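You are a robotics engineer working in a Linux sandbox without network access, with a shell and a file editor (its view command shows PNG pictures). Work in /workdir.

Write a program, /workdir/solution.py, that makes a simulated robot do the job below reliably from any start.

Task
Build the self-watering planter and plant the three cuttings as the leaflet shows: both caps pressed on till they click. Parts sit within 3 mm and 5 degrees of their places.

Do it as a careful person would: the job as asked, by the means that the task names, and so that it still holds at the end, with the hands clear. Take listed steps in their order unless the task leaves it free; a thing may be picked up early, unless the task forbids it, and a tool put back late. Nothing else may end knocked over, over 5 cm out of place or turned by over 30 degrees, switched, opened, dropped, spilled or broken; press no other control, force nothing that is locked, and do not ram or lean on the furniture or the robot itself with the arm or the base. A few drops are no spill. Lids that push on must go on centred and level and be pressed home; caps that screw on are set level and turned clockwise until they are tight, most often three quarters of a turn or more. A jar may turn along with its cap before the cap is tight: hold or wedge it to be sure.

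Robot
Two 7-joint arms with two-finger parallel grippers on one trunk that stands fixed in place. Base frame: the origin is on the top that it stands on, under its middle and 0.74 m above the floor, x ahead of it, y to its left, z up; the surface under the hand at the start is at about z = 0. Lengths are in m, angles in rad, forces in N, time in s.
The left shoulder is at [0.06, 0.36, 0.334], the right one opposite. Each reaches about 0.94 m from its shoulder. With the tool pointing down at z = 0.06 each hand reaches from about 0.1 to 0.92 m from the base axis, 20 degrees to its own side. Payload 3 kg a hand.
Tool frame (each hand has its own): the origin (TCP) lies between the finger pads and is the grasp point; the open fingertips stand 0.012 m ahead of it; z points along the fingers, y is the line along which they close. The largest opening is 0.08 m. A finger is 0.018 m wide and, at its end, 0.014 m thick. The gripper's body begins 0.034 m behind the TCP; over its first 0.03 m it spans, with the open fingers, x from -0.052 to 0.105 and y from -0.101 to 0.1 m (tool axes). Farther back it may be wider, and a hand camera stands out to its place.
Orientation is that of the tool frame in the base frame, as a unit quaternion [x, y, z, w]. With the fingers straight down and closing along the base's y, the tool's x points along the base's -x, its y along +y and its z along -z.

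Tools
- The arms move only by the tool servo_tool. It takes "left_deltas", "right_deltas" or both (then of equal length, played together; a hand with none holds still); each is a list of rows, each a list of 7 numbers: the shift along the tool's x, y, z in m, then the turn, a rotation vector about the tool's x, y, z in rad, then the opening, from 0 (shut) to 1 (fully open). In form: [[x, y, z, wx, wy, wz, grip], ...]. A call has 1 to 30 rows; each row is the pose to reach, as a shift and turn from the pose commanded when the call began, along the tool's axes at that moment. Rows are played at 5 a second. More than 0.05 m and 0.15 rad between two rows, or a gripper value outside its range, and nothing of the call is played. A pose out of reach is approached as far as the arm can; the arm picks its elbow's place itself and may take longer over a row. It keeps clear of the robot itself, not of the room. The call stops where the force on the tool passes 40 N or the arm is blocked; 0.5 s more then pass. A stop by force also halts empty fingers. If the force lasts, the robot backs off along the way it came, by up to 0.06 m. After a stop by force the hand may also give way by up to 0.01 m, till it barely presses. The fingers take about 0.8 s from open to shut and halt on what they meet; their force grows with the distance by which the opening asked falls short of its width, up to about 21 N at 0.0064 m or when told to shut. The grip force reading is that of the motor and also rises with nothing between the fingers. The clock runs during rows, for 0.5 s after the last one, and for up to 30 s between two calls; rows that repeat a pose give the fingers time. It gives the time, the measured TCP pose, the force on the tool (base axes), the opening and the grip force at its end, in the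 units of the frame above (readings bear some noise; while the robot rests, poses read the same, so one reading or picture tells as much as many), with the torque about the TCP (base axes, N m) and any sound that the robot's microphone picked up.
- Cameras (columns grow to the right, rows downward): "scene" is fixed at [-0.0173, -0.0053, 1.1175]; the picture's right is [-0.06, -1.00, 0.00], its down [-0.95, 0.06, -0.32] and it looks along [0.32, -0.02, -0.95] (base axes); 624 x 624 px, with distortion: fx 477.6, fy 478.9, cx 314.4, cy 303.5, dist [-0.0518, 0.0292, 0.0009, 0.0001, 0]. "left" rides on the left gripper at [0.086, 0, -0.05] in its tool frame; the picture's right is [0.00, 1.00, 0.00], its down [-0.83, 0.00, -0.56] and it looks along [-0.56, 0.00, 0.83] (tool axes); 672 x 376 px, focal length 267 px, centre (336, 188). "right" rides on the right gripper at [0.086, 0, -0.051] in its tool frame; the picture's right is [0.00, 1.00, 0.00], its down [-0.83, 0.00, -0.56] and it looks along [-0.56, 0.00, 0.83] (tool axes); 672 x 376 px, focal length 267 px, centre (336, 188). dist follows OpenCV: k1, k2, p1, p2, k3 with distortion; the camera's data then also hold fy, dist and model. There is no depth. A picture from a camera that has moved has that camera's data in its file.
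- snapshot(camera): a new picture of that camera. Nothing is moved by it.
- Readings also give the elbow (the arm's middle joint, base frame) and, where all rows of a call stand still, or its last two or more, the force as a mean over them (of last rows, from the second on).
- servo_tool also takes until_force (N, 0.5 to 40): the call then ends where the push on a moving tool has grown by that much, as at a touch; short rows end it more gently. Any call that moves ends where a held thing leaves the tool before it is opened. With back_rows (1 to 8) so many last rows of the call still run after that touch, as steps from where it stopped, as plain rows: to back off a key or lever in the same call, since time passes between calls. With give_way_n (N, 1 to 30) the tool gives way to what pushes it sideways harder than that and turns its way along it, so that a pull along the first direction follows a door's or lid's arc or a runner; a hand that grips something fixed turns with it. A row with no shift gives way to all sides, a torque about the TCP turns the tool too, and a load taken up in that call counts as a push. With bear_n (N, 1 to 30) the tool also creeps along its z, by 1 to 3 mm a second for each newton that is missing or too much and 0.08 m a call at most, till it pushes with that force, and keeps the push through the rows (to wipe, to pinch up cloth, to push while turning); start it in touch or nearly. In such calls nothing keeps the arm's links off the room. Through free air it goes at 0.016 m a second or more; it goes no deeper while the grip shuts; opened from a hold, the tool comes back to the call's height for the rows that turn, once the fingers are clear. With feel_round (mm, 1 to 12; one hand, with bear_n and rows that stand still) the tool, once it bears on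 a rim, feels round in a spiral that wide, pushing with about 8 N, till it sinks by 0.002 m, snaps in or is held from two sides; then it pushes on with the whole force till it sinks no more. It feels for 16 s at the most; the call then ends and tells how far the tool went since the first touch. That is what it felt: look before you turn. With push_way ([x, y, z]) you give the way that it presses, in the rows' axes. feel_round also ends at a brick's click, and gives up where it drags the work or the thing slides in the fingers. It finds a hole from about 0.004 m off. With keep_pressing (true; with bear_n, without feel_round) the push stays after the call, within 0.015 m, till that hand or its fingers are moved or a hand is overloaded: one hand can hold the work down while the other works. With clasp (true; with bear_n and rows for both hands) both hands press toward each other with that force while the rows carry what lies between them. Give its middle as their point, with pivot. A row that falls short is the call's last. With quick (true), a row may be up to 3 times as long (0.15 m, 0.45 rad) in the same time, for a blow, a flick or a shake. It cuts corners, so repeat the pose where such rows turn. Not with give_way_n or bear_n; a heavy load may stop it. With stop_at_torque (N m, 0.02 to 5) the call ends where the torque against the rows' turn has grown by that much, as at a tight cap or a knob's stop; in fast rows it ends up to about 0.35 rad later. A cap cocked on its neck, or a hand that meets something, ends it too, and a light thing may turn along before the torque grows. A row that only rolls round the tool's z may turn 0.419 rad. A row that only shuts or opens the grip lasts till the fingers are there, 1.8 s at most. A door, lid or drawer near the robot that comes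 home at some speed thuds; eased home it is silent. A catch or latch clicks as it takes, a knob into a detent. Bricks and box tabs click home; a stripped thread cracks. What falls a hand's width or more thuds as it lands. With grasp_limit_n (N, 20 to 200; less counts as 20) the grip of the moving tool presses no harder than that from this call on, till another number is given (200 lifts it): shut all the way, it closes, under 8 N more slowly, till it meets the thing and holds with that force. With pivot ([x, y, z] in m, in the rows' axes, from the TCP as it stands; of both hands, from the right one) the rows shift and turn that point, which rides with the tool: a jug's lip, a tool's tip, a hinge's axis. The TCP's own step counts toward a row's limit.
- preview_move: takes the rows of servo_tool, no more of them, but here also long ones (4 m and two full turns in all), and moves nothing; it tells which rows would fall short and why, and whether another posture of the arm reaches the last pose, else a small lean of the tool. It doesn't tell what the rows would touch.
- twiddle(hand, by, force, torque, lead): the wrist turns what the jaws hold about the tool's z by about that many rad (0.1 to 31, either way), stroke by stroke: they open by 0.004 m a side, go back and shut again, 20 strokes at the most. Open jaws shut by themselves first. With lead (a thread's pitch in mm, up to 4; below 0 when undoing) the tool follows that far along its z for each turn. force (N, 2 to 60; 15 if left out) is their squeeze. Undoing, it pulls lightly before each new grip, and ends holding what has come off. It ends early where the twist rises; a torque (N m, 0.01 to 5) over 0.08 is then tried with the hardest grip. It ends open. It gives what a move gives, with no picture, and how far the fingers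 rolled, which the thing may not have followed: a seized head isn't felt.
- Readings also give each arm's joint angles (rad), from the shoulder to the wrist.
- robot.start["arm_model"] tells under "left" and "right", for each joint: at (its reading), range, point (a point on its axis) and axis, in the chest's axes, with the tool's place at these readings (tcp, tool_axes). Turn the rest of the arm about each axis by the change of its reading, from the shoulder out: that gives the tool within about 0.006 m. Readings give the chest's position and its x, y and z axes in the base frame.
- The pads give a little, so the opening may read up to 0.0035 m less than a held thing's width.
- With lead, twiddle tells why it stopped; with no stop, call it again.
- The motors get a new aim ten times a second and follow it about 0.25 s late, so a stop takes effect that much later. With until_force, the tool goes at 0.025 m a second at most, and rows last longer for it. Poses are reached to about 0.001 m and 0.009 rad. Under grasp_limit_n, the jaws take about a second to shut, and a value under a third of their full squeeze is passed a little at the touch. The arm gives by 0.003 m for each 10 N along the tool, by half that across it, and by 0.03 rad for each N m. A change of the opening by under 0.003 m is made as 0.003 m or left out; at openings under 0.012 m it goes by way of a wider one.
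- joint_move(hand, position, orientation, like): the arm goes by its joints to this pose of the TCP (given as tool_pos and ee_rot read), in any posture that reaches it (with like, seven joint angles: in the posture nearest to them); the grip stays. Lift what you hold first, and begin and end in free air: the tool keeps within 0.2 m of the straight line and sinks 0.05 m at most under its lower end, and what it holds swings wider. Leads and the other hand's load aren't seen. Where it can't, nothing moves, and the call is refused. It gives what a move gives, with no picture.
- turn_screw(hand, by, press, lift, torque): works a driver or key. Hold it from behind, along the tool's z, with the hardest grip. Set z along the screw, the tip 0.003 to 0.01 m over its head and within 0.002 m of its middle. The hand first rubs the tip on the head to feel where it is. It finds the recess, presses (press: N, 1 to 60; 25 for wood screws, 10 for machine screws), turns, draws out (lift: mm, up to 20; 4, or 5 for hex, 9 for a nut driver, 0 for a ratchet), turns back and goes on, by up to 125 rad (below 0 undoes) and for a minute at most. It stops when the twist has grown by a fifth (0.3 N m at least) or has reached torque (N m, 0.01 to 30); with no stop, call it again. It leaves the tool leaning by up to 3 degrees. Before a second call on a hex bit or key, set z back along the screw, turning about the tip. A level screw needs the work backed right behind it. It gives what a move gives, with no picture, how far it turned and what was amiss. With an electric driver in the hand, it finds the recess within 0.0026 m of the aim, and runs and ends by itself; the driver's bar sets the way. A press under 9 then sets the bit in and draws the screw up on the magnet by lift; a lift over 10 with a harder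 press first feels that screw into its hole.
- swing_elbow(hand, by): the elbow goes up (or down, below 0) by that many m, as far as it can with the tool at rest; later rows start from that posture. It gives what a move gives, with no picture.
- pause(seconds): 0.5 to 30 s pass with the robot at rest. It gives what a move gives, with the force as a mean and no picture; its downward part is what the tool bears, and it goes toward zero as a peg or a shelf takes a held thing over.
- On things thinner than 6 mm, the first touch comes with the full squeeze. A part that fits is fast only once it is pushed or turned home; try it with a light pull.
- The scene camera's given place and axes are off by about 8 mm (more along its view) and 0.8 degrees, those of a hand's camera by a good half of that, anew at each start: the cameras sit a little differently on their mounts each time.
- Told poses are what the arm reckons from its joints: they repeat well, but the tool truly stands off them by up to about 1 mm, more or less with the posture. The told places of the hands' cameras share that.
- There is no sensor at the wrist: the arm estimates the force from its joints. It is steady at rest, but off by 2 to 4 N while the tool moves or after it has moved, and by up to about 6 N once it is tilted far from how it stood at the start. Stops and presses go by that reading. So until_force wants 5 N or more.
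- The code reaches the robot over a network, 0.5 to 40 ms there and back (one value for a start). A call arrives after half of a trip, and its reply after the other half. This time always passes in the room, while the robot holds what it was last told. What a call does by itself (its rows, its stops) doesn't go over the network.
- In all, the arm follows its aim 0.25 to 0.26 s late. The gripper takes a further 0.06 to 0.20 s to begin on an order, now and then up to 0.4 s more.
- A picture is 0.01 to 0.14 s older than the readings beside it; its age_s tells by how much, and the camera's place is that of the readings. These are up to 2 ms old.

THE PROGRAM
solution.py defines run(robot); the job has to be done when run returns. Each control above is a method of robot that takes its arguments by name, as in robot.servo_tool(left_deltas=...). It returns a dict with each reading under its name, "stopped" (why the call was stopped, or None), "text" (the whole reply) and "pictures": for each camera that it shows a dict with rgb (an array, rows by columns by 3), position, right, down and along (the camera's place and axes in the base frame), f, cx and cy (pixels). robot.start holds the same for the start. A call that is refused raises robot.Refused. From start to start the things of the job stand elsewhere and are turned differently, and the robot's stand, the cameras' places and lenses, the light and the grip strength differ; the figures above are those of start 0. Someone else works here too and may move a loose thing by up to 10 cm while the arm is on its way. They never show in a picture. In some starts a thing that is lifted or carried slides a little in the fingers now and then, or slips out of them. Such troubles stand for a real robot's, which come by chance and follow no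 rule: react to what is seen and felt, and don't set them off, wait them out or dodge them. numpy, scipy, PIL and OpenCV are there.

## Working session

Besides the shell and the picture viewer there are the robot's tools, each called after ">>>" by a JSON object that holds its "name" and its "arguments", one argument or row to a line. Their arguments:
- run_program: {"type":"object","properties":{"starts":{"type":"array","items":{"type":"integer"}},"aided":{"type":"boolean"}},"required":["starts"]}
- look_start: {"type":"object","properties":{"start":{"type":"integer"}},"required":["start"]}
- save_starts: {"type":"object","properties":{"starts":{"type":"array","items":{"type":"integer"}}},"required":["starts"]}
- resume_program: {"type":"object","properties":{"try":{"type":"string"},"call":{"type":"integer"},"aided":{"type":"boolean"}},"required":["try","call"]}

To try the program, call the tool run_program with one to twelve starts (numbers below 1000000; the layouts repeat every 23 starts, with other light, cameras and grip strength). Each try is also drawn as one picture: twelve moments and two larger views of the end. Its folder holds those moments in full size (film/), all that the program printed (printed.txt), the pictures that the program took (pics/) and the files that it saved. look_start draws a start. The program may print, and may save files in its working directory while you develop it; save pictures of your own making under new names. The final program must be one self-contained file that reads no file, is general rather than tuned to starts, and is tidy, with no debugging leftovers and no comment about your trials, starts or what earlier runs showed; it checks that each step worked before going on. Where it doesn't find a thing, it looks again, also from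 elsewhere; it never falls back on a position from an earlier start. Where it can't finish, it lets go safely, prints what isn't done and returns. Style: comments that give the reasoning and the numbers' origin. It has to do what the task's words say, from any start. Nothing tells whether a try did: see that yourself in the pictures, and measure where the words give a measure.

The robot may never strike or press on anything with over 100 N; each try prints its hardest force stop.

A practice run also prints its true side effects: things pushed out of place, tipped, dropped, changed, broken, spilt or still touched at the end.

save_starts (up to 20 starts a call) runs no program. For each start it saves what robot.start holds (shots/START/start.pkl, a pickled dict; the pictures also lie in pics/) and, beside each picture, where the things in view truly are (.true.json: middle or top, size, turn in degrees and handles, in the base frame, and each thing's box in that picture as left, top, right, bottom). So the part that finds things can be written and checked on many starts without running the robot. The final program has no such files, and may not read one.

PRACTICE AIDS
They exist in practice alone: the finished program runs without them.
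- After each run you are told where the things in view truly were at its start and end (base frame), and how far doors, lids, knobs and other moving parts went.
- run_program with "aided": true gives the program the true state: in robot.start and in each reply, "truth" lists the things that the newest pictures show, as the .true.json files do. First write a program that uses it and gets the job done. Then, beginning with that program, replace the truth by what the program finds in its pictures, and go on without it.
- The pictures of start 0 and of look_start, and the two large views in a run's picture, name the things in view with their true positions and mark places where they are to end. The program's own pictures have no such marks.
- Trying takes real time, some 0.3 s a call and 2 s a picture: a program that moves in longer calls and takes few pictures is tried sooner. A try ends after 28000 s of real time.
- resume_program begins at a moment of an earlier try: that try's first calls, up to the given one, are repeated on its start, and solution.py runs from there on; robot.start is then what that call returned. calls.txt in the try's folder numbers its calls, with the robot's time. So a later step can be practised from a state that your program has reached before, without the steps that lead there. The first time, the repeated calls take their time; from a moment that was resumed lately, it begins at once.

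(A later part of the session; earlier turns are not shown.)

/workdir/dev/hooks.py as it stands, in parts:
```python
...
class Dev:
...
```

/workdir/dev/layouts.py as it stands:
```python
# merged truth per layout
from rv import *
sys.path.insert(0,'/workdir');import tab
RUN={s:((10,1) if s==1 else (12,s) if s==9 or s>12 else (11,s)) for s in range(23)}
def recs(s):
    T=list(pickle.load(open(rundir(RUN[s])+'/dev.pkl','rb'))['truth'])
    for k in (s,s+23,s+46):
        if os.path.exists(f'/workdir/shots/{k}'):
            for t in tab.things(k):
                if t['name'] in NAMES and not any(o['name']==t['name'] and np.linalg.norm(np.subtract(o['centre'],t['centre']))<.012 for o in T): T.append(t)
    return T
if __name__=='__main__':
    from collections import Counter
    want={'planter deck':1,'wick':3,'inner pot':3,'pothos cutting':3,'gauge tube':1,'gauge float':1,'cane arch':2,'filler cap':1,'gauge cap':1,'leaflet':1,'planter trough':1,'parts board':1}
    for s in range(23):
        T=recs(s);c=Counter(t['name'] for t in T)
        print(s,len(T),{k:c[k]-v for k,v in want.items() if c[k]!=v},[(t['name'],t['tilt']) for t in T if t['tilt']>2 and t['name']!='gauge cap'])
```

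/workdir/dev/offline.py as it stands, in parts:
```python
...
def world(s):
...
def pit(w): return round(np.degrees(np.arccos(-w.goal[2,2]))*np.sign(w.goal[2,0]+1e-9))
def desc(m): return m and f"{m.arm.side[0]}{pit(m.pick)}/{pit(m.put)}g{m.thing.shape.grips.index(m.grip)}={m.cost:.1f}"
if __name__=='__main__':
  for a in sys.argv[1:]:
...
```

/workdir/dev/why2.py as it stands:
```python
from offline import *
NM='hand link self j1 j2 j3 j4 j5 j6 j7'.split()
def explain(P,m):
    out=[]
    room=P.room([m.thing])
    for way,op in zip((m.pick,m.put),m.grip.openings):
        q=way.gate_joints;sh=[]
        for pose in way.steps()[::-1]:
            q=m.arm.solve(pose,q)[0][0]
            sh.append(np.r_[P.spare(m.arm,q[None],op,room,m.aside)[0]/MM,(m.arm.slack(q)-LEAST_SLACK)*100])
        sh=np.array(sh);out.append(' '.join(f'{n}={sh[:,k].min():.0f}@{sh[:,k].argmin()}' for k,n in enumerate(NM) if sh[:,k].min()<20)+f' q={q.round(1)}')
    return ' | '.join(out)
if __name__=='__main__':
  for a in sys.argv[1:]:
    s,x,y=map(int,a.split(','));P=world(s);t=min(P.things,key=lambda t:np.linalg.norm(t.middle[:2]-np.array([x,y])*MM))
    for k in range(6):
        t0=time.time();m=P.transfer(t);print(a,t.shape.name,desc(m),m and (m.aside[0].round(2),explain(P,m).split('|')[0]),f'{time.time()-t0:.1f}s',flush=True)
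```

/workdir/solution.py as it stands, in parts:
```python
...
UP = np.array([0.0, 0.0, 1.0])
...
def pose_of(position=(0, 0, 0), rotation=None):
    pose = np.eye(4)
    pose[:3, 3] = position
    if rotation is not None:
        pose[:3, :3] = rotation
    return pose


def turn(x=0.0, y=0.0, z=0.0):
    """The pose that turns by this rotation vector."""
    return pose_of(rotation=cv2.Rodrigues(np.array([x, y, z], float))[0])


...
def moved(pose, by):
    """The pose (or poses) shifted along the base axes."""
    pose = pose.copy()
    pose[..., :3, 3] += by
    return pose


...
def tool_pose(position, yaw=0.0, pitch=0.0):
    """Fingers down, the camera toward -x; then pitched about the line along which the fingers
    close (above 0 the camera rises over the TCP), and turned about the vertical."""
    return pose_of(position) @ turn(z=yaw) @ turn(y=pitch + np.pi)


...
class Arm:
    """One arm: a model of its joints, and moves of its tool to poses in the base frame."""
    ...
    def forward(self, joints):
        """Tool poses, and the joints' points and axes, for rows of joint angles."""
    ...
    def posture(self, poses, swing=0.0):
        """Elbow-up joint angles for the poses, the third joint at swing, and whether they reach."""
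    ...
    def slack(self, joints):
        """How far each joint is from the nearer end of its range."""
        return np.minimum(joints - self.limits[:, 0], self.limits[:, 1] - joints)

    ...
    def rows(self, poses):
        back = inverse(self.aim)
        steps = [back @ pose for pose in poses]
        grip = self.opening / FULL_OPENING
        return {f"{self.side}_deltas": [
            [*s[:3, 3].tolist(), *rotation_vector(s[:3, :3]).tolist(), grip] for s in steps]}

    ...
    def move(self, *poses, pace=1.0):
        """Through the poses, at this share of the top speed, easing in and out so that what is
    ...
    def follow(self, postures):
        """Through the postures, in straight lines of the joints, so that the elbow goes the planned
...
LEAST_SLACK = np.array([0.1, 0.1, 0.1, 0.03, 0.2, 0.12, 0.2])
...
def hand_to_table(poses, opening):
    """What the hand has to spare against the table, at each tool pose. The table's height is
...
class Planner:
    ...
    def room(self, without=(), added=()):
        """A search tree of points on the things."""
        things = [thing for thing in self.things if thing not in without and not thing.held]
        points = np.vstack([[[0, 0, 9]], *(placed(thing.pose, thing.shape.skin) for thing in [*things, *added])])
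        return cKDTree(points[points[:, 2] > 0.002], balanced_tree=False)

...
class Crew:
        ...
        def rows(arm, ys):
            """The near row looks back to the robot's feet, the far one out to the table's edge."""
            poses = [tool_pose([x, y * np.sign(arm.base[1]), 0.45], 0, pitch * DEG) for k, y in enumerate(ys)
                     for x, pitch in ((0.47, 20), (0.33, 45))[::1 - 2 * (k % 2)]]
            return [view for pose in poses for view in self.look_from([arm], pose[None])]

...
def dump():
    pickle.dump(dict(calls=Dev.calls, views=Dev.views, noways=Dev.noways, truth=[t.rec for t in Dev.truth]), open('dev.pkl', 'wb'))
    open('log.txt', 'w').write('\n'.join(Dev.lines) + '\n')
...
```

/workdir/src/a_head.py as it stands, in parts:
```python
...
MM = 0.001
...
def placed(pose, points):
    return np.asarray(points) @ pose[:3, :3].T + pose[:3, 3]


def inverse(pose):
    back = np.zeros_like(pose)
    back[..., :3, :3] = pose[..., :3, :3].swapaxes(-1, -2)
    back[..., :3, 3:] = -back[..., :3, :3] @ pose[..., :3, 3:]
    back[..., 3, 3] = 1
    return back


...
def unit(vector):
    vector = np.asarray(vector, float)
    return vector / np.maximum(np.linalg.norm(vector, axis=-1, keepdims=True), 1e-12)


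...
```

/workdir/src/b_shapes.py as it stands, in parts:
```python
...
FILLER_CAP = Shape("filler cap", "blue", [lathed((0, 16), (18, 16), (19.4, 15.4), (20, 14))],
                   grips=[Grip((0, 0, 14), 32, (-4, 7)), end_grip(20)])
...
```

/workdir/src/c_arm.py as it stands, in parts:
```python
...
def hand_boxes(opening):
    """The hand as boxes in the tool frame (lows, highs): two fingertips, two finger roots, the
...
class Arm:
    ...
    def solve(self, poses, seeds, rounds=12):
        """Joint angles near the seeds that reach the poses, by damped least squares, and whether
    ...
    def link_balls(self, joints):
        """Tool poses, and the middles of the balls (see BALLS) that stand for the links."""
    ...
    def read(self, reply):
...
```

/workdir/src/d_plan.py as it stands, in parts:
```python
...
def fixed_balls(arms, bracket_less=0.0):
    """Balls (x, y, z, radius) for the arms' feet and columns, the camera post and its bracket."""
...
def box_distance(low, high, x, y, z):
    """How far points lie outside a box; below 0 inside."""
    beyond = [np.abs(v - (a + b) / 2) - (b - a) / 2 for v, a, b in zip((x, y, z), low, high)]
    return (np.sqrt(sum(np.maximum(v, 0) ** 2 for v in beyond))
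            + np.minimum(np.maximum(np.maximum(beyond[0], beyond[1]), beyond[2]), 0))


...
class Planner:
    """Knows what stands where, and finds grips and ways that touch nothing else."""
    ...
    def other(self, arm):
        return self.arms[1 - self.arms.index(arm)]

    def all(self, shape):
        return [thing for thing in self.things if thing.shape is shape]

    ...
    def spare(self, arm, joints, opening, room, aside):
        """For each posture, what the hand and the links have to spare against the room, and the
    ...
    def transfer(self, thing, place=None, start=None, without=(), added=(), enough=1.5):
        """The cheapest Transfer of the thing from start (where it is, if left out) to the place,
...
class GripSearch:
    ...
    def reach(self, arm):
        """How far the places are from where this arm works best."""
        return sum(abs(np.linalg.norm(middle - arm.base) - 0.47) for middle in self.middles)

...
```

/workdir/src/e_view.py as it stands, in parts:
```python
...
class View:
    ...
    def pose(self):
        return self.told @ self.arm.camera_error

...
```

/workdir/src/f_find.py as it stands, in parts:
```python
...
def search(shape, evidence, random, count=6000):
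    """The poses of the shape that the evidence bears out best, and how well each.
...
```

```bash
cd /workdir && cat > /tmp/p8.py <<'EOF'
from offline import *
np.set_printoptions(suppress=True,precision=2,linewidth=170)
for r,s,a,b,k in ((22,10,700,707,0),(22,19,641,649,0),(22,8,596,601,1),(21,6,183,189,1)):
    d=pickle.load(open(f'/workdir/runs/{r:03d}_start{s}/dev.pkl','rb'));print(r,s)
    for n,name,kw,o in d['calls']:
        if a<=n<=b and o[2+3*k]: print('  ',n,name,np.array(o[2+3*k]),np.array(o[3*k]))
EOF
./py /tmp/p8.py; grep -A12 "STOP joint_move" runs/022_start8/log.txt | grep -v "view cost\|arrived" | cut -c1-150;  grep -A22 "left the tool" runs/022_start19/log.txt | grep -v "view cost\|arrived" | cut -c1-150
```

```text
22 10
   700 servo_tool [0.36 0.63 0.02] [-0.6   0.39 -0.07  2.64  0.33  0.11 -0.19]
   701 servo_tool [0.36 0.63 0.06] [-0.5   0.23 -0.18  2.68  0.24  0.23 -0.11]
   703 servo_tool [0.36 0.63 0.11] [-0.45  0.06 -0.28  2.71  0.07  0.37  0.01]
   704 joint_move [0.36 0.63 0.3 ] [-0.45 -0.42 -0.28  2.6  -0.14  0.93  0.17]
   705 joint_move [0.45 0.72 0.35] [-0.38 -0.17 -0.35  2.28 -0.09  0.81 -0.14]
   706 joint_move [0.59 0.62 0.23] [-0.28  0.38 -0.02  1.84 -0.61  1.23 -0.92]
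   707 servo_tool [0.59 0.62 0.23] [-0.28  0.38 -0.02  1.84 -0.6   1.23 -0.91]
22 19
   641 servo_tool [0.27 0.42 0.02] [-0.12  0.22 -0.1   2.88 -0.16  0.61 -0.37]
   642 servo_tool [0.27 0.42 0.07] [-0.12  0.02 -0.11  2.91 -0.16  0.77 -0.38]
   644 servo_tool [0.29 0.42 0.11] [-0.1  -0.09 -0.1   2.85 -0.13  0.95 -0.39]
   645 joint_move [0.4  0.37 0.1 ] [ 0.05  0.06  0.06  2.72 -0.76  0.75 -0.67]
   646 joint_move [0.46 0.21 0.08] [ 0.34  0.21  0.08  2.59 -1.39  0.55 -0.96]
   647 servo_tool [0.46 0.21 0.08] [ 0.34  0.21  0.08  2.59 -1.37  0.55 -0.98]
   648 servo_tool [0.48 0.23 0.04] [ 0.32  0.36  0.03  2.5  -1.54  0.52 -0.85]
   649 servo_tool [0.46 0.21 0.08] [ 0.34  0.21  0.09  2.59 -1.37  0.55 -0.98]
22 8
   596 servo_tool [ 0.23 -0.39  0.11] [-0.16 -0.03 -0.19  2.85  0.2   1.18  0.09]
   597 servo_tool [ 0.23 -0.39  0.16] [-0.17 -0.2  -0.2   2.86  0.15  1.33  0.14]
   599 servo_tool [ 0.27 -0.41  0.19] [-0.18 -0.19 -0.21  2.73  0.13  1.45  0.15]
   600 joint_move [ 0.32 -0.29  0.22] [ 0.38 -0.09 -0.09  2.51 -0.04  1.57 -0.02]
   601 joint_move [ 0.32 -0.29  0.26] [ 0.38 -0.17 -0.08  2.47 -0.04  1.68 -0.02]
21 6
   183 servo_tool [ 0.46 -0.    0.03] [ 0.76  0.53 -0.02  2.24 -0.03  0.37  1.3 ]
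   184 servo_tool [ 0.46 -0.    0.08] [ 0.76  0.41 -0.02  2.27 -0.03  0.45  1.3 ]
   186 servo_tool [ 0.46 -0.    0.13] [ 0.76  0.29 -0.02  2.27 -0.03  0.56  1.3 ]
   187 joint_move [0.39 0.12 0.14] [ 0.94  0.36  0.02  2.12 -0.03  0.65  0.45]
   188 joint_move [0.37 0.14 0.15] [ 0.96  0.37  0.04  2.09 -0.04  0.66  0.28]
   189 joint_move [0.37 0.14 0.26] [ 0.95  0.18  0.06  2.03 -0.02  0.91  0.28]
[949s #600] STOP joint_move stopped (right hand): the held thing left the tool; the commanded pose is now the measured one
[949s #600] TROUBLE a part slipped out of the right hand
[953s #603]   posture right [-5.3  0.1  5.4 -0.1 -0.4  0.1  0.4] [ 0.6  0.1  0.   2.2 -0.1  1.4 -0.1]
[965s #615] find gauge float [ 326. -293.   72.] True 2.06/0.57@326,-292,72/0 1.83/0.46@326,-292,72/0 [-0.5 -0.9  0.3] tilt 0.0/1
[1038s #648] STOP servo_tool stopped in row 5 (left hand): the held thing left the tool; the commanded pose is now the measured one
[1038s #648] TROUBLE a part slipped out of the left hand
[1061s #667] find gauge cap [440. 221.  16.] False 1.73/0.40@439,220,15/92 1.56/0.40@438,221,15/87 [-1.2 -0.2  0.6] tilt 92.3/90
```

```bash
cd /workdir && ls dev; cat > /tmp/p6.py <<'EOF'
from why2 import *
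P=world(1)
for t in P.things: print(t.shape.name,(t.middle/MM).round(),end='; ')
t=P.all(FILLER_CAP)[0]
G=Planner.spare.__globals__
G['UNFIT']=100
print()
import types
for sg,og in ((.022,.05),(.022,.03),(.01,.05),(0,.05)):
    G['OTHER_ARM_GAP']=og;G['SELF_GAP']=sg;P.guarded=fixed_balls(P.arms,sg-.004)
    for k in range(2):
        m=P.transfer(t);print(sg,og,desc(m),m and (Dev.pit(m.pick) if 0 else '',explain(P,m).split('|')[0]),flush=True)
EOF
export OMP_NUM_THREADS=1; ./py /tmp/p6.py
```

```text
base.py
cal8.pkl
cal8b.pkl
closeup.py
colstat.py
crops.py
e1.py
e2.py
e3.py
e4.py
e5.py
ed.py
fit_leaf.py
hooks.py
kin.py
layouts.py
leafvol.py
lg
load.py
m1.py
m2.py
m3.py
m4.py
m5.py
m6.py
mon.sh
mont.py
offjob.py
offline.py
old_g_crew.txt
old_h_job.txt
oldviews.py
r_map.py
r_run.py
r_survey.py
rv.py
show.py
slides.py
study.py
t1.py
t2.py
t_cal.py
t_cal2.py
t_cal3.py
t_find.py
t_find0.py
t_fing.py
t_ghost.py
t_mouth.py
t_mouth0.py
t_mouth2.py
trace.py
truth.py
vis0.py
why.py
why2.py
leaflet [660. 148. 132.]; trough [295. 200.  30.]; deck [372. 606.  18.]; wick [158. 268.  18.]; pot [412. 361.  20.]; cutting [ 282. -336.   60.]; wick [ 412. -324.   18.]; pot [451. 249.  20.]; cutting [ 73. 104.  60.]; wick [ 154. -206.   18.]; pot [402. 158.  20.]; cutting [123. -37.  60.]; gauge tube [522. -38.  48.]; gauge float [ 235. -190.   58.]; cane arch [415. -83.  92.]; cane arch [ 415. -208.   92.]; filler cap [179. 372.  10.]; gauge cap [113. 641.  15.]; parts board [ 330. -145.   15.]; 
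0.022 0.05 None None
0.022 0.05 None None
0.022 0.03 r-28/-28g0=4.4 ('', 'hand=2@3 self=0@2 q=[ 0.9  1.2  0.6  1.2 -0.   0.9 -1.7] ')
0.022 0.03 r-26/-26g0=4.5 ('', 'hand=1@4 self=1@4 q=[ 0.9  1.2  0.6  1.2 -0.2  0.9 -1.6] ')
0.01 0.05 None None
0.01 0.05 None None
0 0.05 None None
0 0.05 None None
```

```bash
cd /workdir && ls runs | tail -32 | tr '\n' ' '; ls runs/020*; tail -62 runs/020*/solution.py; cut -c1-220 runs/020*/printed.txt | head -40
```

```text
016_start9 017_start12 017_start14 017_start15 017_start2 017_start7 017_start9 018_start14 019_start15 019_start17 019_start18 019_start2 019_start22 019_start7 019_start9 020_start2 021_start0 021_start15 021_start17 021_start3 021_start4 021_start5 021_start6 021_start9 022_start1 022_start10 022_start12 022_start13 022_start16 022_start19 022_start20 022_start8 calls.txt
film
film.png
pics
printed.txt
solution.py
def run(robot):
    s = robot.start
    print(s['text'][:900])
    o = robot.snapshot(camera='scene')
    print([(t['name'][:9], t['centre'], t['yaw'], t['tilt']) for t in o['truth'] if 'cutt' in t['name'] or 'arch' in t['name']])
    robot.snapshot(camera='right')
time_s: 1015.5
left_tool_pos: [0.36, 0.36, 0.72]
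left_ee_rot: [0.001, 1.0, 0.002, 0.001]
left_force: [0.8, -0.4, 1.2]
left_wrist_torque: [0.21, 0.08, -0.03]
left_gripper_width: 0.0173
left_finger_force: 0.2
left_joint angles: [0.005, -0.471, -0.002, 1.482, -0.005, 2.129, 0.0]
left_elbow: [-0.01, 0.3599, 0.653]
right_tool_pos: [0.3744, 0.0221, 0.212]
right_ee_rot: [0.817, -0.515, 0.255, -0.041]
right_force: [0.4, -0.2, 0.0]
right_wrist_torque: [-0.04, 0.34, -0.22]
right_gripper_width: 0.0257
right_finger_force: 0.1
right_joint angles: [1.058, 0.019, -0.059, 2.417, -0.777, 0.775, -0.431]
right_elbow: [0.108, -0.2861, 0.6481]
chest position: [-0.0001, 0.0002, 0.334]
chest axes: [[1.0, 0.0, 0.0], [0.0, 1.0, 0.0], [0.0, 0.0, 1.0]]
stops so far: 1, the hardest at 41 N
[('pothos cu', [0.287, 0.225, 0.104], -78.0, 1), ('pothos cu', [0.289, 0.315, 0.104], -104.0, 1), ('cane arch', [0.345, 0.305, 0.153], 90.0, 3), ('cane arch', [0.345, 0.165, 0.153], -90.0, 3)]
```

```bash
cd /workdir && cat > dev/r_probe.py <<'EOF'


def run(robot):
    import pickle
    arms = [Arm(robot, 'left'), Arm(robot, 'right')]; P = Planner(arms); L, R = arms
    rng = np.random.default_rng(1); out = []
    P.fence = np.array([[-1, -1], [1, 1.]])
    def go(arm, q): arm.follow([q])
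    R.move(moved(R.aim, (0.4 - R.aim[2, 3]) * UP))
    for bearing in (0.0, -1.05):
        go(L, L.posture(pose_of(L.base) @ turn(z=bearing) @ tool_pose([0.3, 0, 0.72]))[0][0])
        go(R, R.posture(tool_pose([0.38, 0.1, 0.33]))[0][0])
        n = 0
        while n < 150:
            b = rng.uniform(-1.7, 0.3); z = rng.choice([0.015, 0.03, rng.uniform(0.04, 0.25)])
            way = np.array([np.cos(b), np.sin(b), 0]); rot = tool_pose([0, 0, 0], rng.uniform(-np.pi, np.pi), rng.uniform(-0.9, 0.9))
            rs = np.arange(0.42, 0.06, -0.003); poses = np.array([moved(rot, L.base + r * way + z * UP) for r in rs])
            q, ok = R.posture(poses)
            sp = P.spare(R, q, R.width, P.room(), L.joints)[:, 2]
            if not (sp < 0.015).any(): continue
            k = int(np.argmax(sp < 0.015))
            if k < 1 or k + 24 > len(rs) or not ok[:k + 24].all() or (R.slack(q[k:k + 24]) < LEAST_SLACK * 1.5).any() or hand_to_table(poses[k:k + 1], R.width)[0] < 0: continue
            path = [R.forward(x)[0][0] for x in np.linspace(R.joints, q[0], 5)[1:]] + list(poses[k - 1:k + 24])
            if P.spare(R, np.linspace(R.joints, q[0], 10), R.width, P.room(), L.joints)[:, 2].min() < 0.01: continue
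            try: o = robot.preview_move(**R.rows(path))
            except robot.Refused as e: o = dict(text='REFUSED ' + str(e))
            out.append(dict(L=L.joints, path=np.array(path), q=q[k - 1:k + 24], sp=sp[k - 1:k + 24], text=o['text'], width=R.width)); n += 1
    pickle.dump(out, open('probe.pkl', 'wb'))
    for o in out[:3]: print(o['text'][:700])
EOF
cat src/*.py dev/r_probe.py | sed '/# DEV$/d' > solution.py
```

```text
(no output)
```

>>> {"name": "run_program", "arguments": {
  "starts": [1],
  "aided": true
}}

```text
start 1: the program ran to its end; ended at 35 s after 307 calls; force stops 0; side effects: none; picture: runs/023_start1/film.png
truly, at the start (base frame, m): planter deck middle [0.372, 0.606, 0.018], turned 75.0 degrees; inner pot middle [0.412, 0.361, 0.02], turned 152.0 degrees; pothos cutting middle [0.282, -0.336, 0.06], turned 37.0 degrees; wick middle [0.412, -0.324, 0.018], turned 98.0 degrees; inner pot middle [0.451, 0.249, 0.02], turned 153.0 degrees; pothos cutting middle [0.073, 0.104, 0.06], turned 121.0 degrees; wick middle [0.154, -0.206, 0.018], turned -5.0 degrees; inner pot middle [0.402, 0.158, 0.02], turned -93.0 degrees; pothos cutting middle [0.123, -0.037, 0.06], turned -175.0 degrees; gauge tube middle [0.522, -0.038, 0.048], turned -124.0 degrees; gauge float middle [0.235, -0.19, 0.058], turned -90.0 degrees; cane arch middle [0.415, -0.083, 0.092], turned -90.0 degrees; cane arch middle [0.415, -0.208, 0.092], turned -90.0 degrees; gauge cap middle [0.113, 0.641, 0.015], turned 63.0 degrees; leaflet middle [0.66, 0.148, 0.133], turned -90.0 degrees; planter trough middle [0.295, 0.2, 0.03], turned -90.0 degrees
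truly, at the end (base frame, m): planter deck middle [0.372, 0.606, 0.018], turned 75.0 degrees; wick middle [0.158, 0.268, 0.018], turned -22.0 degrees; inner pot middle [0.412, 0.361, 0.02], turned 152.0 degrees; pothos cutting middle [0.282, -0.336, 0.06], turned 37.0 degrees; wick middle [0.412, -0.324, 0.018], turned 98.0 degrees; inner pot middle [0.451, 0.249, 0.02], turned 153.0 degrees; pothos cutting middle [0.073, 0.104, 0.06], turned 121.0 degrees; wick middle [0.154, -0.206, 0.018], turned -5.0 degrees; inner pot middle [0.402, 0.158, 0.02], turned -93.0 degrees; pothos cutting middle [0.123, -0.037, 0.06], turned -175.0 degrees; gauge tube middle [0.522, -0.038, 0.048], turned -124.0 degrees; gauge float middle [0.235, -0.19, 0.058], turned -90.0 degrees; cane arch middle [0.415, -0.083, 0.092], turned -90.0 degrees; cane arch middle [0.415, -0.208, 0.092], turned -90.0 degrees; gauge cap middle [0.113, 0.641, 0.015], turned 63.0 degrees; planter trough middle [0.295, 0.2, 0.03], turned -90.0 degrees
right hand would fall short: row 4, 5, 6, 7, 8, 9, 10, 11, 12, 13, 14, 15, 16, 17, 18, 19, 20, 21, 22, 23, 24, 25, 26, 27, 28, 29 (row 4: the arm would meet the robot's body; short by 0.008 m and 0.524 rad; no clear posture reaches the last pose from here)
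every row is in reach
right hand would fall short: row 8, 9, 10, 11, 12, 13, 14, 15, 16, 17, 18, 19, 20, 21, 22, 23, 24, 25, 26, 27, 28, 29 (row 8: the arm would meet the other arm; short by 0.006 m and 0.0 rad; another posture of the arm reaches the last pose)
```

```bash
cd /workdir && cat > /tmp/p9.py <<'EOF'
from offline import *
import re,collections
D=pickle.load(open('/workdir/runs/023_start1/probe.pkl','rb'));P=world(1);L,R=P.arms
BX='tipA tipB rootA rootB body back cam stalk handle'.split()
rows=[];C=collections.Counter()
for o in D:
    m=re.search(r'\(row (\d+): ([^;]*); short by ([\d.]+) m and ([\d.]+) rad',o['text'])
    if not m: C[o['text'][:30]]+=1;k=24;why='none';pose=o['path'][-1]
    else:
        r=int(m[1]);why=m[2];C[why,r>5]+=1
        if r<=5: continue
        k=r-5;pose=o['path'][r-1];way=unit(o['path'][-1][:3,3]-o['path'][-2][:3,3]);pose=moved(pose,-way*float(m[3]))
        if float(m[4])>.02: why+='*'
    q=R.solve(pose,o['q'][k])[0]
    poses,balls=R.link_balls(q);ob=np.c_[L.link_balls(o['L'])[1][0],Arm.BALLS][:4]
    col=P.fixed[:11];allb=np.vstack([col,ob,P.fixed[22:]]);names=[f'col{z:.2f}' for z in col[:7,2]]+['foot']*4+['sh+','sh-','up1','up2']+['post']*(len(P.fixed)-22)
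    loc=(allb[:,:3]-poses[0,:3,3])@poses[0,:3,:3]
    g=np.array([box_distance(lo,hi,*loc.T)-allb[:,3] for lo,hi in zip(*hand_boxes(o['width']))]+list(cdist(balls[0,4:],allb[:,:3])-allb[:,3]-Arm.BALLS[4:,None]))
    an=BX+[f'b{i}' for i in range(4,16)]
    mov=np.array([n.startswith(('sh','up')) or (n.startswith('col') and float(n[3:])>.12) for n in names])
    def best(mask):
        gg=np.where(mask,g,9);i,j=np.unravel_index(gg.argmin(),gg.shape);return an[i],names[j],round(gg[i,j]*1e3)
    rows.append((why[-10:],*best(mov),*best(~mov),round(o['L'][0],1),round(pose[2,3],3)))
print(C)
for w in sorted({r[0] for r in rows}):
    print('==',w)
    G=collections.defaultdict(list)
    for r in rows:
        if r[0]==w: G[r[1:3] if 'body' not in w else r[4:6]].append((r[3],r[6]) if 'body' in w else r[3])
    for k,v in sorted(G.items()): print('  ',*k,sorted(v))
EOF
./py /tmp/p9.py
```

```text
Counter({("the arm would meet the robot's body", True): 102, 'every row is in reach': 101, ("the arm would meet the robot's body", False): 50, ('joint 7 at its end (1 is at the shoulder)', False): 27, ('the arm would meet the other arm', True): 15, ('joint 2, 7 at its end (1 is at the shoulder)', False): 2, ('the arm is stretched', False): 2, ('the arm would meet the other arm', False): 1})
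==  other arm
   b10 sh- [10, 26]
   b13 sh+ [12]
   b14 sh- [8]
   body col0.14 [38]
   body col0.22 [2]
   body col0.26 [12, 12]
   body sh- [4, 65]
   cam col0.14 [1]
   cam col0.22 [5]
   cam col0.26 [9]
   cam sh+ [19]
   tipB col0.18 [9]
== bot's body
   b13 col0.10 [(17, 36)]
   b13 post [(144, 33)]
   b8 post [(31, 33)]
   back col0.06 [(17, 37), (47, 36), (49, 36)]
   body col0.02 [(31, 23), (37, 27), (37, 29), (40, 27), (43, 27), (44, 32), (45, 33)]
   body col0.06 [(19, 27), (23, 25), (24, 32), (27, 28), (28, 26), (30, 25), (32, 23), (33, 31), (38, 31), (39, 29), (40, 31), (42, 35), (44, 27), (44, 32), (45, 35), (45, 35), (46, 36), (48, 28), (49, 25), (51, 26), (51, 32), (58, 24)]
   body col0.10 [(12, 30), (12, 33), (20, 37), (21, 30), (21, 32), (31, 43), (34, 28), (34, 30), (36, 40), (37, 36), (41, 31), (41, 48)]
   body foot [(42, 25)]
   cam col0.02 [(52, 30)]
   cam col0.06 [(31, 29), (35, 32), (36, 33), (43, 33), (47, 35), (48, 31), (49, 30), (49, 32)]
   cam col0.10 [(3, 23), (22, 32), (25, 32), (25, 33), (26, 32), (29, 36), (30, 34), (31, 33), (31, 33), (31, 34), (31, 37), (31, 39), (32, 33), (32, 34), (33, 33), (33, 43), (37, 32)]
   cam foot [(46, 24)]
   handle col0.06 [(18, 13)]
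   handle col0.10 [(-3, 13), (1, 10), (3, 11), (3, 14), (20, 28), (29, 33)]
   tipA col0.02 [(5, 29), (32, 32), (33, 26), (34, 26), (49, 31), (60, 25)]
   tipA col0.06 [(24, 34)]
   tipA col0.10 [(28, 42), (38, 48), (41, 42), (43, 44)]
   tipB col0.02 [(22, 29), (31, 34), (35, 22), (61, 29)]
   tipB col0.10 [(6, 50), (30, 45), (39, 39), (39, 43), (44, 40)]
== none
   b10 col0.22 [7, 10, 17, 20]
   b10 sh+ [3, 38]
   b10 sh- [-1, -1, 3, 6, 6, 7, 7, 9, 10, 12, 12, 12, 14, 17, 17, 18, 20, 20, 20, 23, 42, 74, 87, 111, 158]
   b13 col0.22 [22]
   b13 col0.26 [-4]
   b13 sh+ [1, 12, 19]
   b13 sh- [-4, 1, 5, 7, 10, 68, 71]
   b8 sh- [10, 16, 23]
   back sh- [4, 7]
   body col0.14 [37, 108, 145, 170]
   body col0.22 [-2, 1, 16]
   body sh+ [15]
   body sh- [-5, -1, -1, 1, 3, 4, 11, 17, 24, 36, 60, 121]
   cam col0.14 [77]
   cam col0.26 [15]
   cam sh+ [0, 1, 11, 14]
   cam sh- [-4, 1, 4, 10, 17]
   handle col0.14 [-5, -2, -1, 24]
   handle col0.18 [-2]
   handle col0.22 [83]
   handle col0.26 [-4, 112, 132]
   handle sh+ [-5, -5, -4, -3, -2, 16]
   handle sh- [-1, 0, 1, 5, 8, 16, 26]
```

```bash
cd /workdir && cat > /tmp/p10.py <<'EOF'
from offline import *
import re,glob
P=world(1)
BX='tipA tipB rootA rootB body back cam stalk handle'.split()
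def gaps(A,q,qo,width=.05):
    O=P.other(A);poses,balls=A.link_balls(q);ob=np.c_[O.link_balls(qo)[1][0],Arm.BALLS]
    k=P.arms.index(A);own=P.fixed[11*k:11*k+11];oth=P.fixed[11*(1-k):11*(1-k)+11];out=[]
    for nm,allb in (('ownbase',own[own[:,2]<.12]),('owncol',np.vstack([own[own[:,2]>.12],np.c_[balls[0,:4],Arm.BALLS[:4]]])),('obase',oth[oth[:,2]<.12]),('omov',np.vstack([oth[oth[:,2]>.12],ob])),('post',P.fixed[22:])):
        loc=(allb[:,:3]-poses[0,:3,3])@poses[0,:3,:3]
        g=np.array([box_distance(lo,hi,*loc.T)-allb[:,3] for lo,hi in zip(*hand_boxes(width))]+list(cdist(balls[0,4:],allb[:,:3])-allb[:,3]-Arm.BALLS[4:,None]))
        if nm=='owncol': g[9:13]=9
        i,j=np.unravel_index(g.argmin(),g.shape)
        if g.min()<.07: out.append(f"{nm}:{(BX+[f'b{i}' for i in range(4,16)])[i]}@{allb[j,2]:.2f}={g.min()*1e3:.0f}")
    return ' '.join(out)
if __name__=='__main__':
  for f in sorted(glob.glob('/workdir/runs/0[12]*/log.txt')):
    ev=[(int(m[1]),m[2],m[3]) for m in re.finditer(r'#(\d+)\] SHORT.*?(left|right) hand out of reach.*?(short by.*|$)',open(f).read(),re.M)]
    if not ev: continue
    try: d=pickle.load(open(f.replace('log.txt','dev.pkl'),'rb'));C={c[0]:c for c in d['calls']}
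    except Exception: print(f[14:28],len(ev),'no calls');continue
    for n,side,txt in ev:
        o=C[n][3];k=side=='right'
        print(f[14:28],n,side,np.round(o[2+3*k],2),np.round(o[3*k],1),gaps(P.arms[k],np.array(o[3*k]),np.array(o[3-3*k])),txt[:30])
EOF
./py /tmp/p10.py; grep -h "SHORT" runs/017*/log.txt runs/018*/log.txt | cut -c1-230 | awk 'NR%5==1'
```

```text
016_start13/lo 1 no calls
016_start15/lo 1 no calls
016_start7/log 1 no calls
017_start15/lo 1 no calls
017_start7/log 21 no calls
017_start9/log 21 no calls
021_start9/log 377 right [ 0.19 -0.25  0.11] [ 0.3 -0.1 -0.1  3.   0.6  1.1  0.3] ownbase:body@0.10=43 owncol:body@0.14=34 short by 0.011 m and 0.017 rad
022_start1/log 488 left [0.17 0.29 0.09] [ 0.8  0.1  0.1  2.9 -0.2  1.1 -0. ] ownbase:tipB@0.06=33 owncol:cam@0.22=43 short by 0.005 m and 0.017 rad
022_start10/lo 343 left [0.26 0.18 0.15] [-0.2 -0.7  1.1  3.  -2.2 -0.2 -0. ] owncol:b13@0.33=7 short by 0.006 m and 0.017 rad
022_start10/lo 366 left [0.32 0.17 0.17] [ 0.2 -0.4  0.4  3.  -1.6  0.2 -0.6] owncol:b9@0.33=20 short by 0.014 m and 0.087 rad
[296s #214] SHORT , 0.55, -1.424] left_elbow: [0.117, 0.114, 0.541] left hand out of reach, approached as far as the arm can: row 9 (row 9: the arm would meet the robot's body; short by 0.006 m and 0.0 rad) right_tool_
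[401s #247] SHORT 712, -1.963] left_elbow: [0.1169, 0.1211, 0.5489] left hand out of reach, approached as far as the arm can: row 3 (row 3: the arm would meet the robot's body; short by 0.013 m and 0.0 rad) right_tool_
[526s #313] SHORT 7, 0.723, -1.96] left_elbow: [0.115, 0.122, 0.55] left hand out of reach, approached as far as the arm can: row 2 (row 2: the arm would meet the robot's body; short by 0.003 m and 0.0 rad) right_tool_
[579s #343] SHORT 0.717, -1.96] left_elbow: [0.1188, 0.1221, 0.549] left hand out of reach, approached as far as the arm can: row 3 (row 3: the arm would meet the robot's body; short by 0.011 m and 0.0 rad) right_tool_
[632s #373] SHORT 716, -1.953] left_elbow: [0.1178, 0.1211, 0.5488] left hand out of reach, approached as far as the arm can: row 3 (row 3: the arm would meet the robot's body; short by 0.014 m and 0.0 rad) right_tool_
[429s #288] SHORT .056, -0.595] left_elbow: [0.148, 0.1509, 0.5691] left hand out of reach, approached as far as the arm can: row 3 (row 3: the arm would meet the robot's body; short by 0.008 m and 0.0 rad) right_tool_
[495s #318] SHORT .131, -0.726] left_elbow: [0.121, 0.1491, 0.5759] left hand out of reach, approached as far as the arm can: row 3 (row 3: the arm would meet the robot's body; short by 0.008 m and 0.0 rad) right_tool_
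[574s #350] SHORT 0.18, -0.991] left_elbow: [0.079, 0.1439, 0.5779] left hand out of reach, approached as far as the arm can: row 3 (row 3: the arm would meet the robot's body; short by 0.009 m and 0.0 rad) right_tool_
[639s #380] SHORT 0.185, -0.995] left_elbow: [0.0789, 0.145, 0.579] left hand out of reach, approached as far as the arm can: row 3 (row 3: the arm would meet the robot's body; short by 0.009 m and 0.0 rad) right_tool_grep: runs/018*/log.txt: No such file or directory
```

```bash
cd /workdir && cat > /tmp/p11.py <<'EOF'
from offline import *
import re
from scipy.optimize import least_squares
np.set_printoptions(suppress=True,precision=1,linewidth=170)
D=pickle.load(open('/workdir/runs/023_start1/probe.pkl','rb'));P=world(1);L,R=P.arms
S=[];F=[]
for o in D:
    m=re.search(r'\(row (\d+): ([^;]*); short by ([\d.]+) m and ([\d.]+) rad',o['text'])
    if not m: F.append(o['path'][-1]) if 'every' in o['text'] else 0;continue
    r=int(m[1])
    if r<=5 or float(m[4])>.02: continue
    way=unit(o['path'][-1][:3,3]-o['path'][-2][:3,3]);pose=moved(o['path'][r-1],-way*float(m[3]))
    (S if 'body' in m[2] else F).append(pose)
S=np.array(S);F=np.array(F);print(len(S),len(F))
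lo,hi=hand_boxes(.08);BX='tipA tipB rootA rootB body back cam stalk handle'.split()
def G(poses,balls):
    loc=(balls[:,:3]-poses[:,None,:3,3])@poses[:,:3,:3]
    return np.array([box_distance(a,b,*np.moveaxis(loc,-1,0))-balls[:,3] for a,b in zip(lo,hi)]).transpose(1,0,2)
def model(p):
    zs=np.linspace(0,1,8)[:,None];a=np.array([p[0],0,p[1],p[2]]);b=np.array([p[3],0,p[4],p[5]])
    return (a*(1-zs)+b*zs)*MM+[*L.base,0]
def res(p):
    B=model(p);ex=np.zeros(9);ex[:4]=p[6];ex[5]=p[7];ex[6]=p[8];ex[8]=p[9]
    g=lambda X:(G(X,B)/MM-ex[:,None]).min((1,2))
    return np.r_[g(S),g(F).clip(max=0)]
r=least_squares(res,[0,20,105,0,110,100,0,0,0,-20],loss='cauchy',f_scale=3)
print(r.x,np.percentile(r.fun[:len(S)],[2,10,25,50,75,90,98]),np.sort(r.fun[len(S):])[:12])
# raw view: nearest hand point to the axis
import matplotlib;matplotlib.use('Agg');import matplotlib.pyplot as plt
EOF
./py /tmp/p11.py 2>&1 | head
```

```text
102 116
[-24.1  11.2 115.4   2.5 106.4  97.4   6.5   5.2   0.1 -34.3] [-6.8 -3.3 -1.4  0.4  2.8  7.6 20.8] [-18.4  -6.1  -4.   -4.   -1.8  -1.6  -0.1   0.    0.    0.    0.    0. ]
Traceback (most recent call last):
  File "/tmp/p11.py", line 29, in <module>
    import matplotlib;matplotlib.use('Agg');import matplotlib.pyplot as plt
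    ^^^^^^^^^^^^^^^^^
ModuleNotFoundError: No module named 'matplotlib'
```

```bash
cd /workdir && sed -i '/matplotlib/d' /tmp/p11.py && cat >> /tmp/p11.py <<'EOF'
B=model(r.x);g=G(S,B)/MM;ex=np.zeros(9);p=r.x;ex[:4]=p[6];ex[5]=p[7];ex[6]=p[8];ex[8]=p[9]
rows=[]
for pose,gg in zip(S,g-ex[:,None]):
    i,j=np.unravel_index(gg.argmin(),gg.shape);loc=placed(inverse(pose),B[j,:3]);pt=placed(pose,loc.clip(lo[i],hi[i]))-L.base
    rows.append((round(np.degrees(np.arctan2(pt[1],pt[0]))),round(pt[2]*1e3),round(np.hypot(*pt[:2])*1e3),BX[i],round(gg.min())))
for z0,z1 in ((-20,35),(35,70),(70,100),(100,130),(130,200)):
    print(z0,z1,' '.join(f'{b}:{rr}@{z}{n[:2]}' for b,z,rr,n,e in sorted(rows) if z0<=z<z1 and n!='handle'))
print([x for x in rows if x[3]=='handle'])
EOF
./py /tmp/p11.py
```

```text
102 116
[-24.1  11.2 115.4   2.5 106.4  97.4   6.5   5.2   0.1 -34.3] [-6.8 -3.3 -1.4  0.4  2.8  7.6 20.8] [-18.4  -6.1  -4.   -4.   -1.8  -1.6  -0.1   0.    0.    0.    0.    0. ]
-20 35 -54:103@29ti -34:99@26ti
35 70 -67:102@61ca -66:106@36ti -66:107@56bo -62:106@52bo -61:105@69ba -54:101@66bo -53:99@68bo -52:98@69bo -51:105@67ba -51:103@69bo -50:96@69bo -49:103@67bo -48:101@51bo -46:98@69bo -37:99@69bo -29:98@51bo -29:96@68bo -24:97@68bo -12:102@51ti
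70 100 -70:105@71ba -62:104@90ba -61:115@91ba -60:102@84ca -57:96@98bo -52:104@88ba -39:102@73ca -39:105@78ba -38:103@88ba -34:113@92ba -32:105@74ti -32:104@96ba -31:102@76ca -21:98@85ca -21:104@93ba -16:100@90ca 1:93@80bo
100 130 -72:105@129bo -71:97@106bo -65:96@126ca -64:97@115ca -64:105@123ti -62:97@118ca -61:94@120bo -59:96@120ca -53:98@112ca -49:103@127bo -47:99@111bo -40:101@105bo -40:100@111bo -39:100@125ca -36:99@102ca -36:102@108bo -35:107@106bo -35:97@117bo -34:104@119ti -33:100@120bo -31:100@106bo -30:100@114bo -28:107@106bo -28:107@106bo -28:105@108ca -26:102@104ca -26:104@108ti -25:104@106bo -17:100@121ca -14:101@103ca -13:99@106bo -10:100@106bo -8:97@114bo -8:93@121bo 3:96@107bo 3:93@111bo 10:93@113bo 13:92@116bo
130 200 -65:95@134ca -54:93@134ca -51:95@131ca -51:98@156bo -47:104@148ba -47:105@150ti -42:94@135ca -42:93@139ca -40:93@156ca -39:105@138ti -38:99@156ti -37:93@131ca -37:93@135ca -33:105@132ti -31:93@135ca -30:94@141ca -29:93@137ca -27:104@132ti -25:92@151ca -20:61@164ca -15:103@134ti 12:96@137bo
[(-30, 73, 84, 'handle', 21), (-49, 136, 70, 'handle', 12), (-55, 67, 146, 'handle', 80)]
```

```bash
cd /workdir && cat > /tmp/p12.py <<'EOF'
from offline import *
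import re,glob
np.set_printoptions(suppress=True,precision=2,linewidth=170)
P=world(1);rows=[]
for f in sorted(glob.glob('/workdir/runs/019*/dev.pkl')+glob.glob('/workdir/runs/02[12]*/dev.pkl')):
    d=pickle.load(open(f,'rb'))
    if 'calls' not in d: continue
    for k in (0,1):
        C=[c for c in d['calls'] if c[3][3*k]];Q=np.array([c[3][3*k] for c in C]);A=P.arms[k]
        poses,B=A.link_balls(Q)
        g=np.linalg.norm(B[:,8:,None]-B[:,None,:2],axis=3)-Arm.BALLS[8:,None]-Arm.BALLS[:2]
        m=g.min((1,2));i=m.argmin();rows.append((round(m[i]*1e3),f[14:25],C[i][0],k,8+g[i].min(1).argmin(),Q[i]))
for r in sorted(rows,key=lambda r:r[0])[:14]: print(*r)
EOF
./py /tmp/p12.py; grep -c REFUSED runs/02[12]*/log.txt | tr '\n' ' '; grep -h -A1 REFUSED runs/02[12]*/log.txt | cut -c1-110 | head -30
```

```text
7 022_start10 343 0 13 [-0.22 -0.72  1.1   2.96 -2.16 -0.18 -0.03]
10 021_start3/ 722 1 8 [ 1.72 -0.55 -0.85  2.98 -1.3   1.04 -0.69]
25 021_start6/ 565 0 9 [-1.09 -0.47  0.35  3.   -0.93  0.22 -2.09]
49 022_start20 146 0 8 [-0.5  -0.06 -0.18  2.93  1.38  0.12 -1.09]
55 021_start17 669 1 9 [-0.56 -0.48 -0.05  2.95  1.    1.86  0.57]
55 021_start9/ 377 1 9 [ 0.32 -0.13 -0.12  3.    0.59  1.11  0.25]
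59 022_start13 136 1 8 [ 2.29 -0.09  0.09  2.93 -0.96  0.99 -0.34]
60 022_start1/ 190 0 8 [-1.15 -0.03  0.19  2.89  2.03  0.   -2.02]
62 021_start15 825 1 9 [-0.06 -0.5   0.84  2.93  0.66  0.81 -2.96]
62 021_start4/ 288 0 9 [ 0.97 -0.22  0.06  2.92 -1.39  0.52 -0.83]
69 022_start8/ 832 1 8 [ 0.21 -0.24 -0.39  2.92 -1.04  1.2  -0.41]
74 022_start12 123 1 8 [ 0.65 -0.73  0.02  2.88 -1.3   1.94 -1.16]
75 021_start5/ 621 0 8 [ 0.75 -0.53  0.06  2.87  1.69  0.79  0.93]
76 022_start19 106 0 9 [ 2.08 -0.62  0.51  2.94 -0.12  1.26 -0.13]
runs/021_start0/log.txt:0 runs/021_start15/log.txt:0 runs/021_start17/log.txt:0 runs/021_start3/log.txt:0 runs/021_start4/log.txt:1 runs/021_start5/log.txt:0 runs/021_start6/log.txt:1 runs/021_start9/log.txt:1 runs/022_start1/log.txt:1 runs/022_start10/log.txt:2 runs/022_start12/log.txt:0 runs/022_start13/log.txt:0 runs/022_start16/log.txt:1 runs/022_start19/log.txt:0 runs/022_start20/log.txt:0 runs/022_start8/log.txt:0 [397s #256] REFUSED joint_move it found no way there; nothing moved
[405s #259]   arrived 4 [-0.  -0.2 -0.4] 0.24
--
[377s #254] REFUSED joint_move it found no way there; nothing moved
[387s #260]   arrived 7 [ 0.  -0.3 -0.4] 0.13
--
[680s #376] REFUSED joint_move it found no way there; nothing moved
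[681s #377] SHORT 114, 0.253] right_elbow: [0.103, -0.3561, 0.658] right hand out of reach, approached as far 
--
[968s #487] REFUSED joint_move it found no way there; nothing moved
[970s #488] SHORT 115, -0.042] left_elbow: [0.1288, 0.2849, 0.6438] left hand out of reach, approached as far 
--
[525s #342] REFUSED joint_move it found no way there; nothing moved
[529s #343] SHORT 85, -0.028] left_elbow: [-0.1002, 0.2498, 0.5969] left hand out of reach, approached as far 
--
[560s #365] REFUSED joint_move it found no way there; nothing moved
[564s #366] SHORT 166, -0.585] left_elbow: [-0.012, 0.3438, 0.6519] left hand out of reach, approached as far 
--
[265s #192] REFUSED joint_move it found no way there; nothing moved
[267s #193]   arrived 3 [ 0.8 -0.1  0.6] 0.32
```

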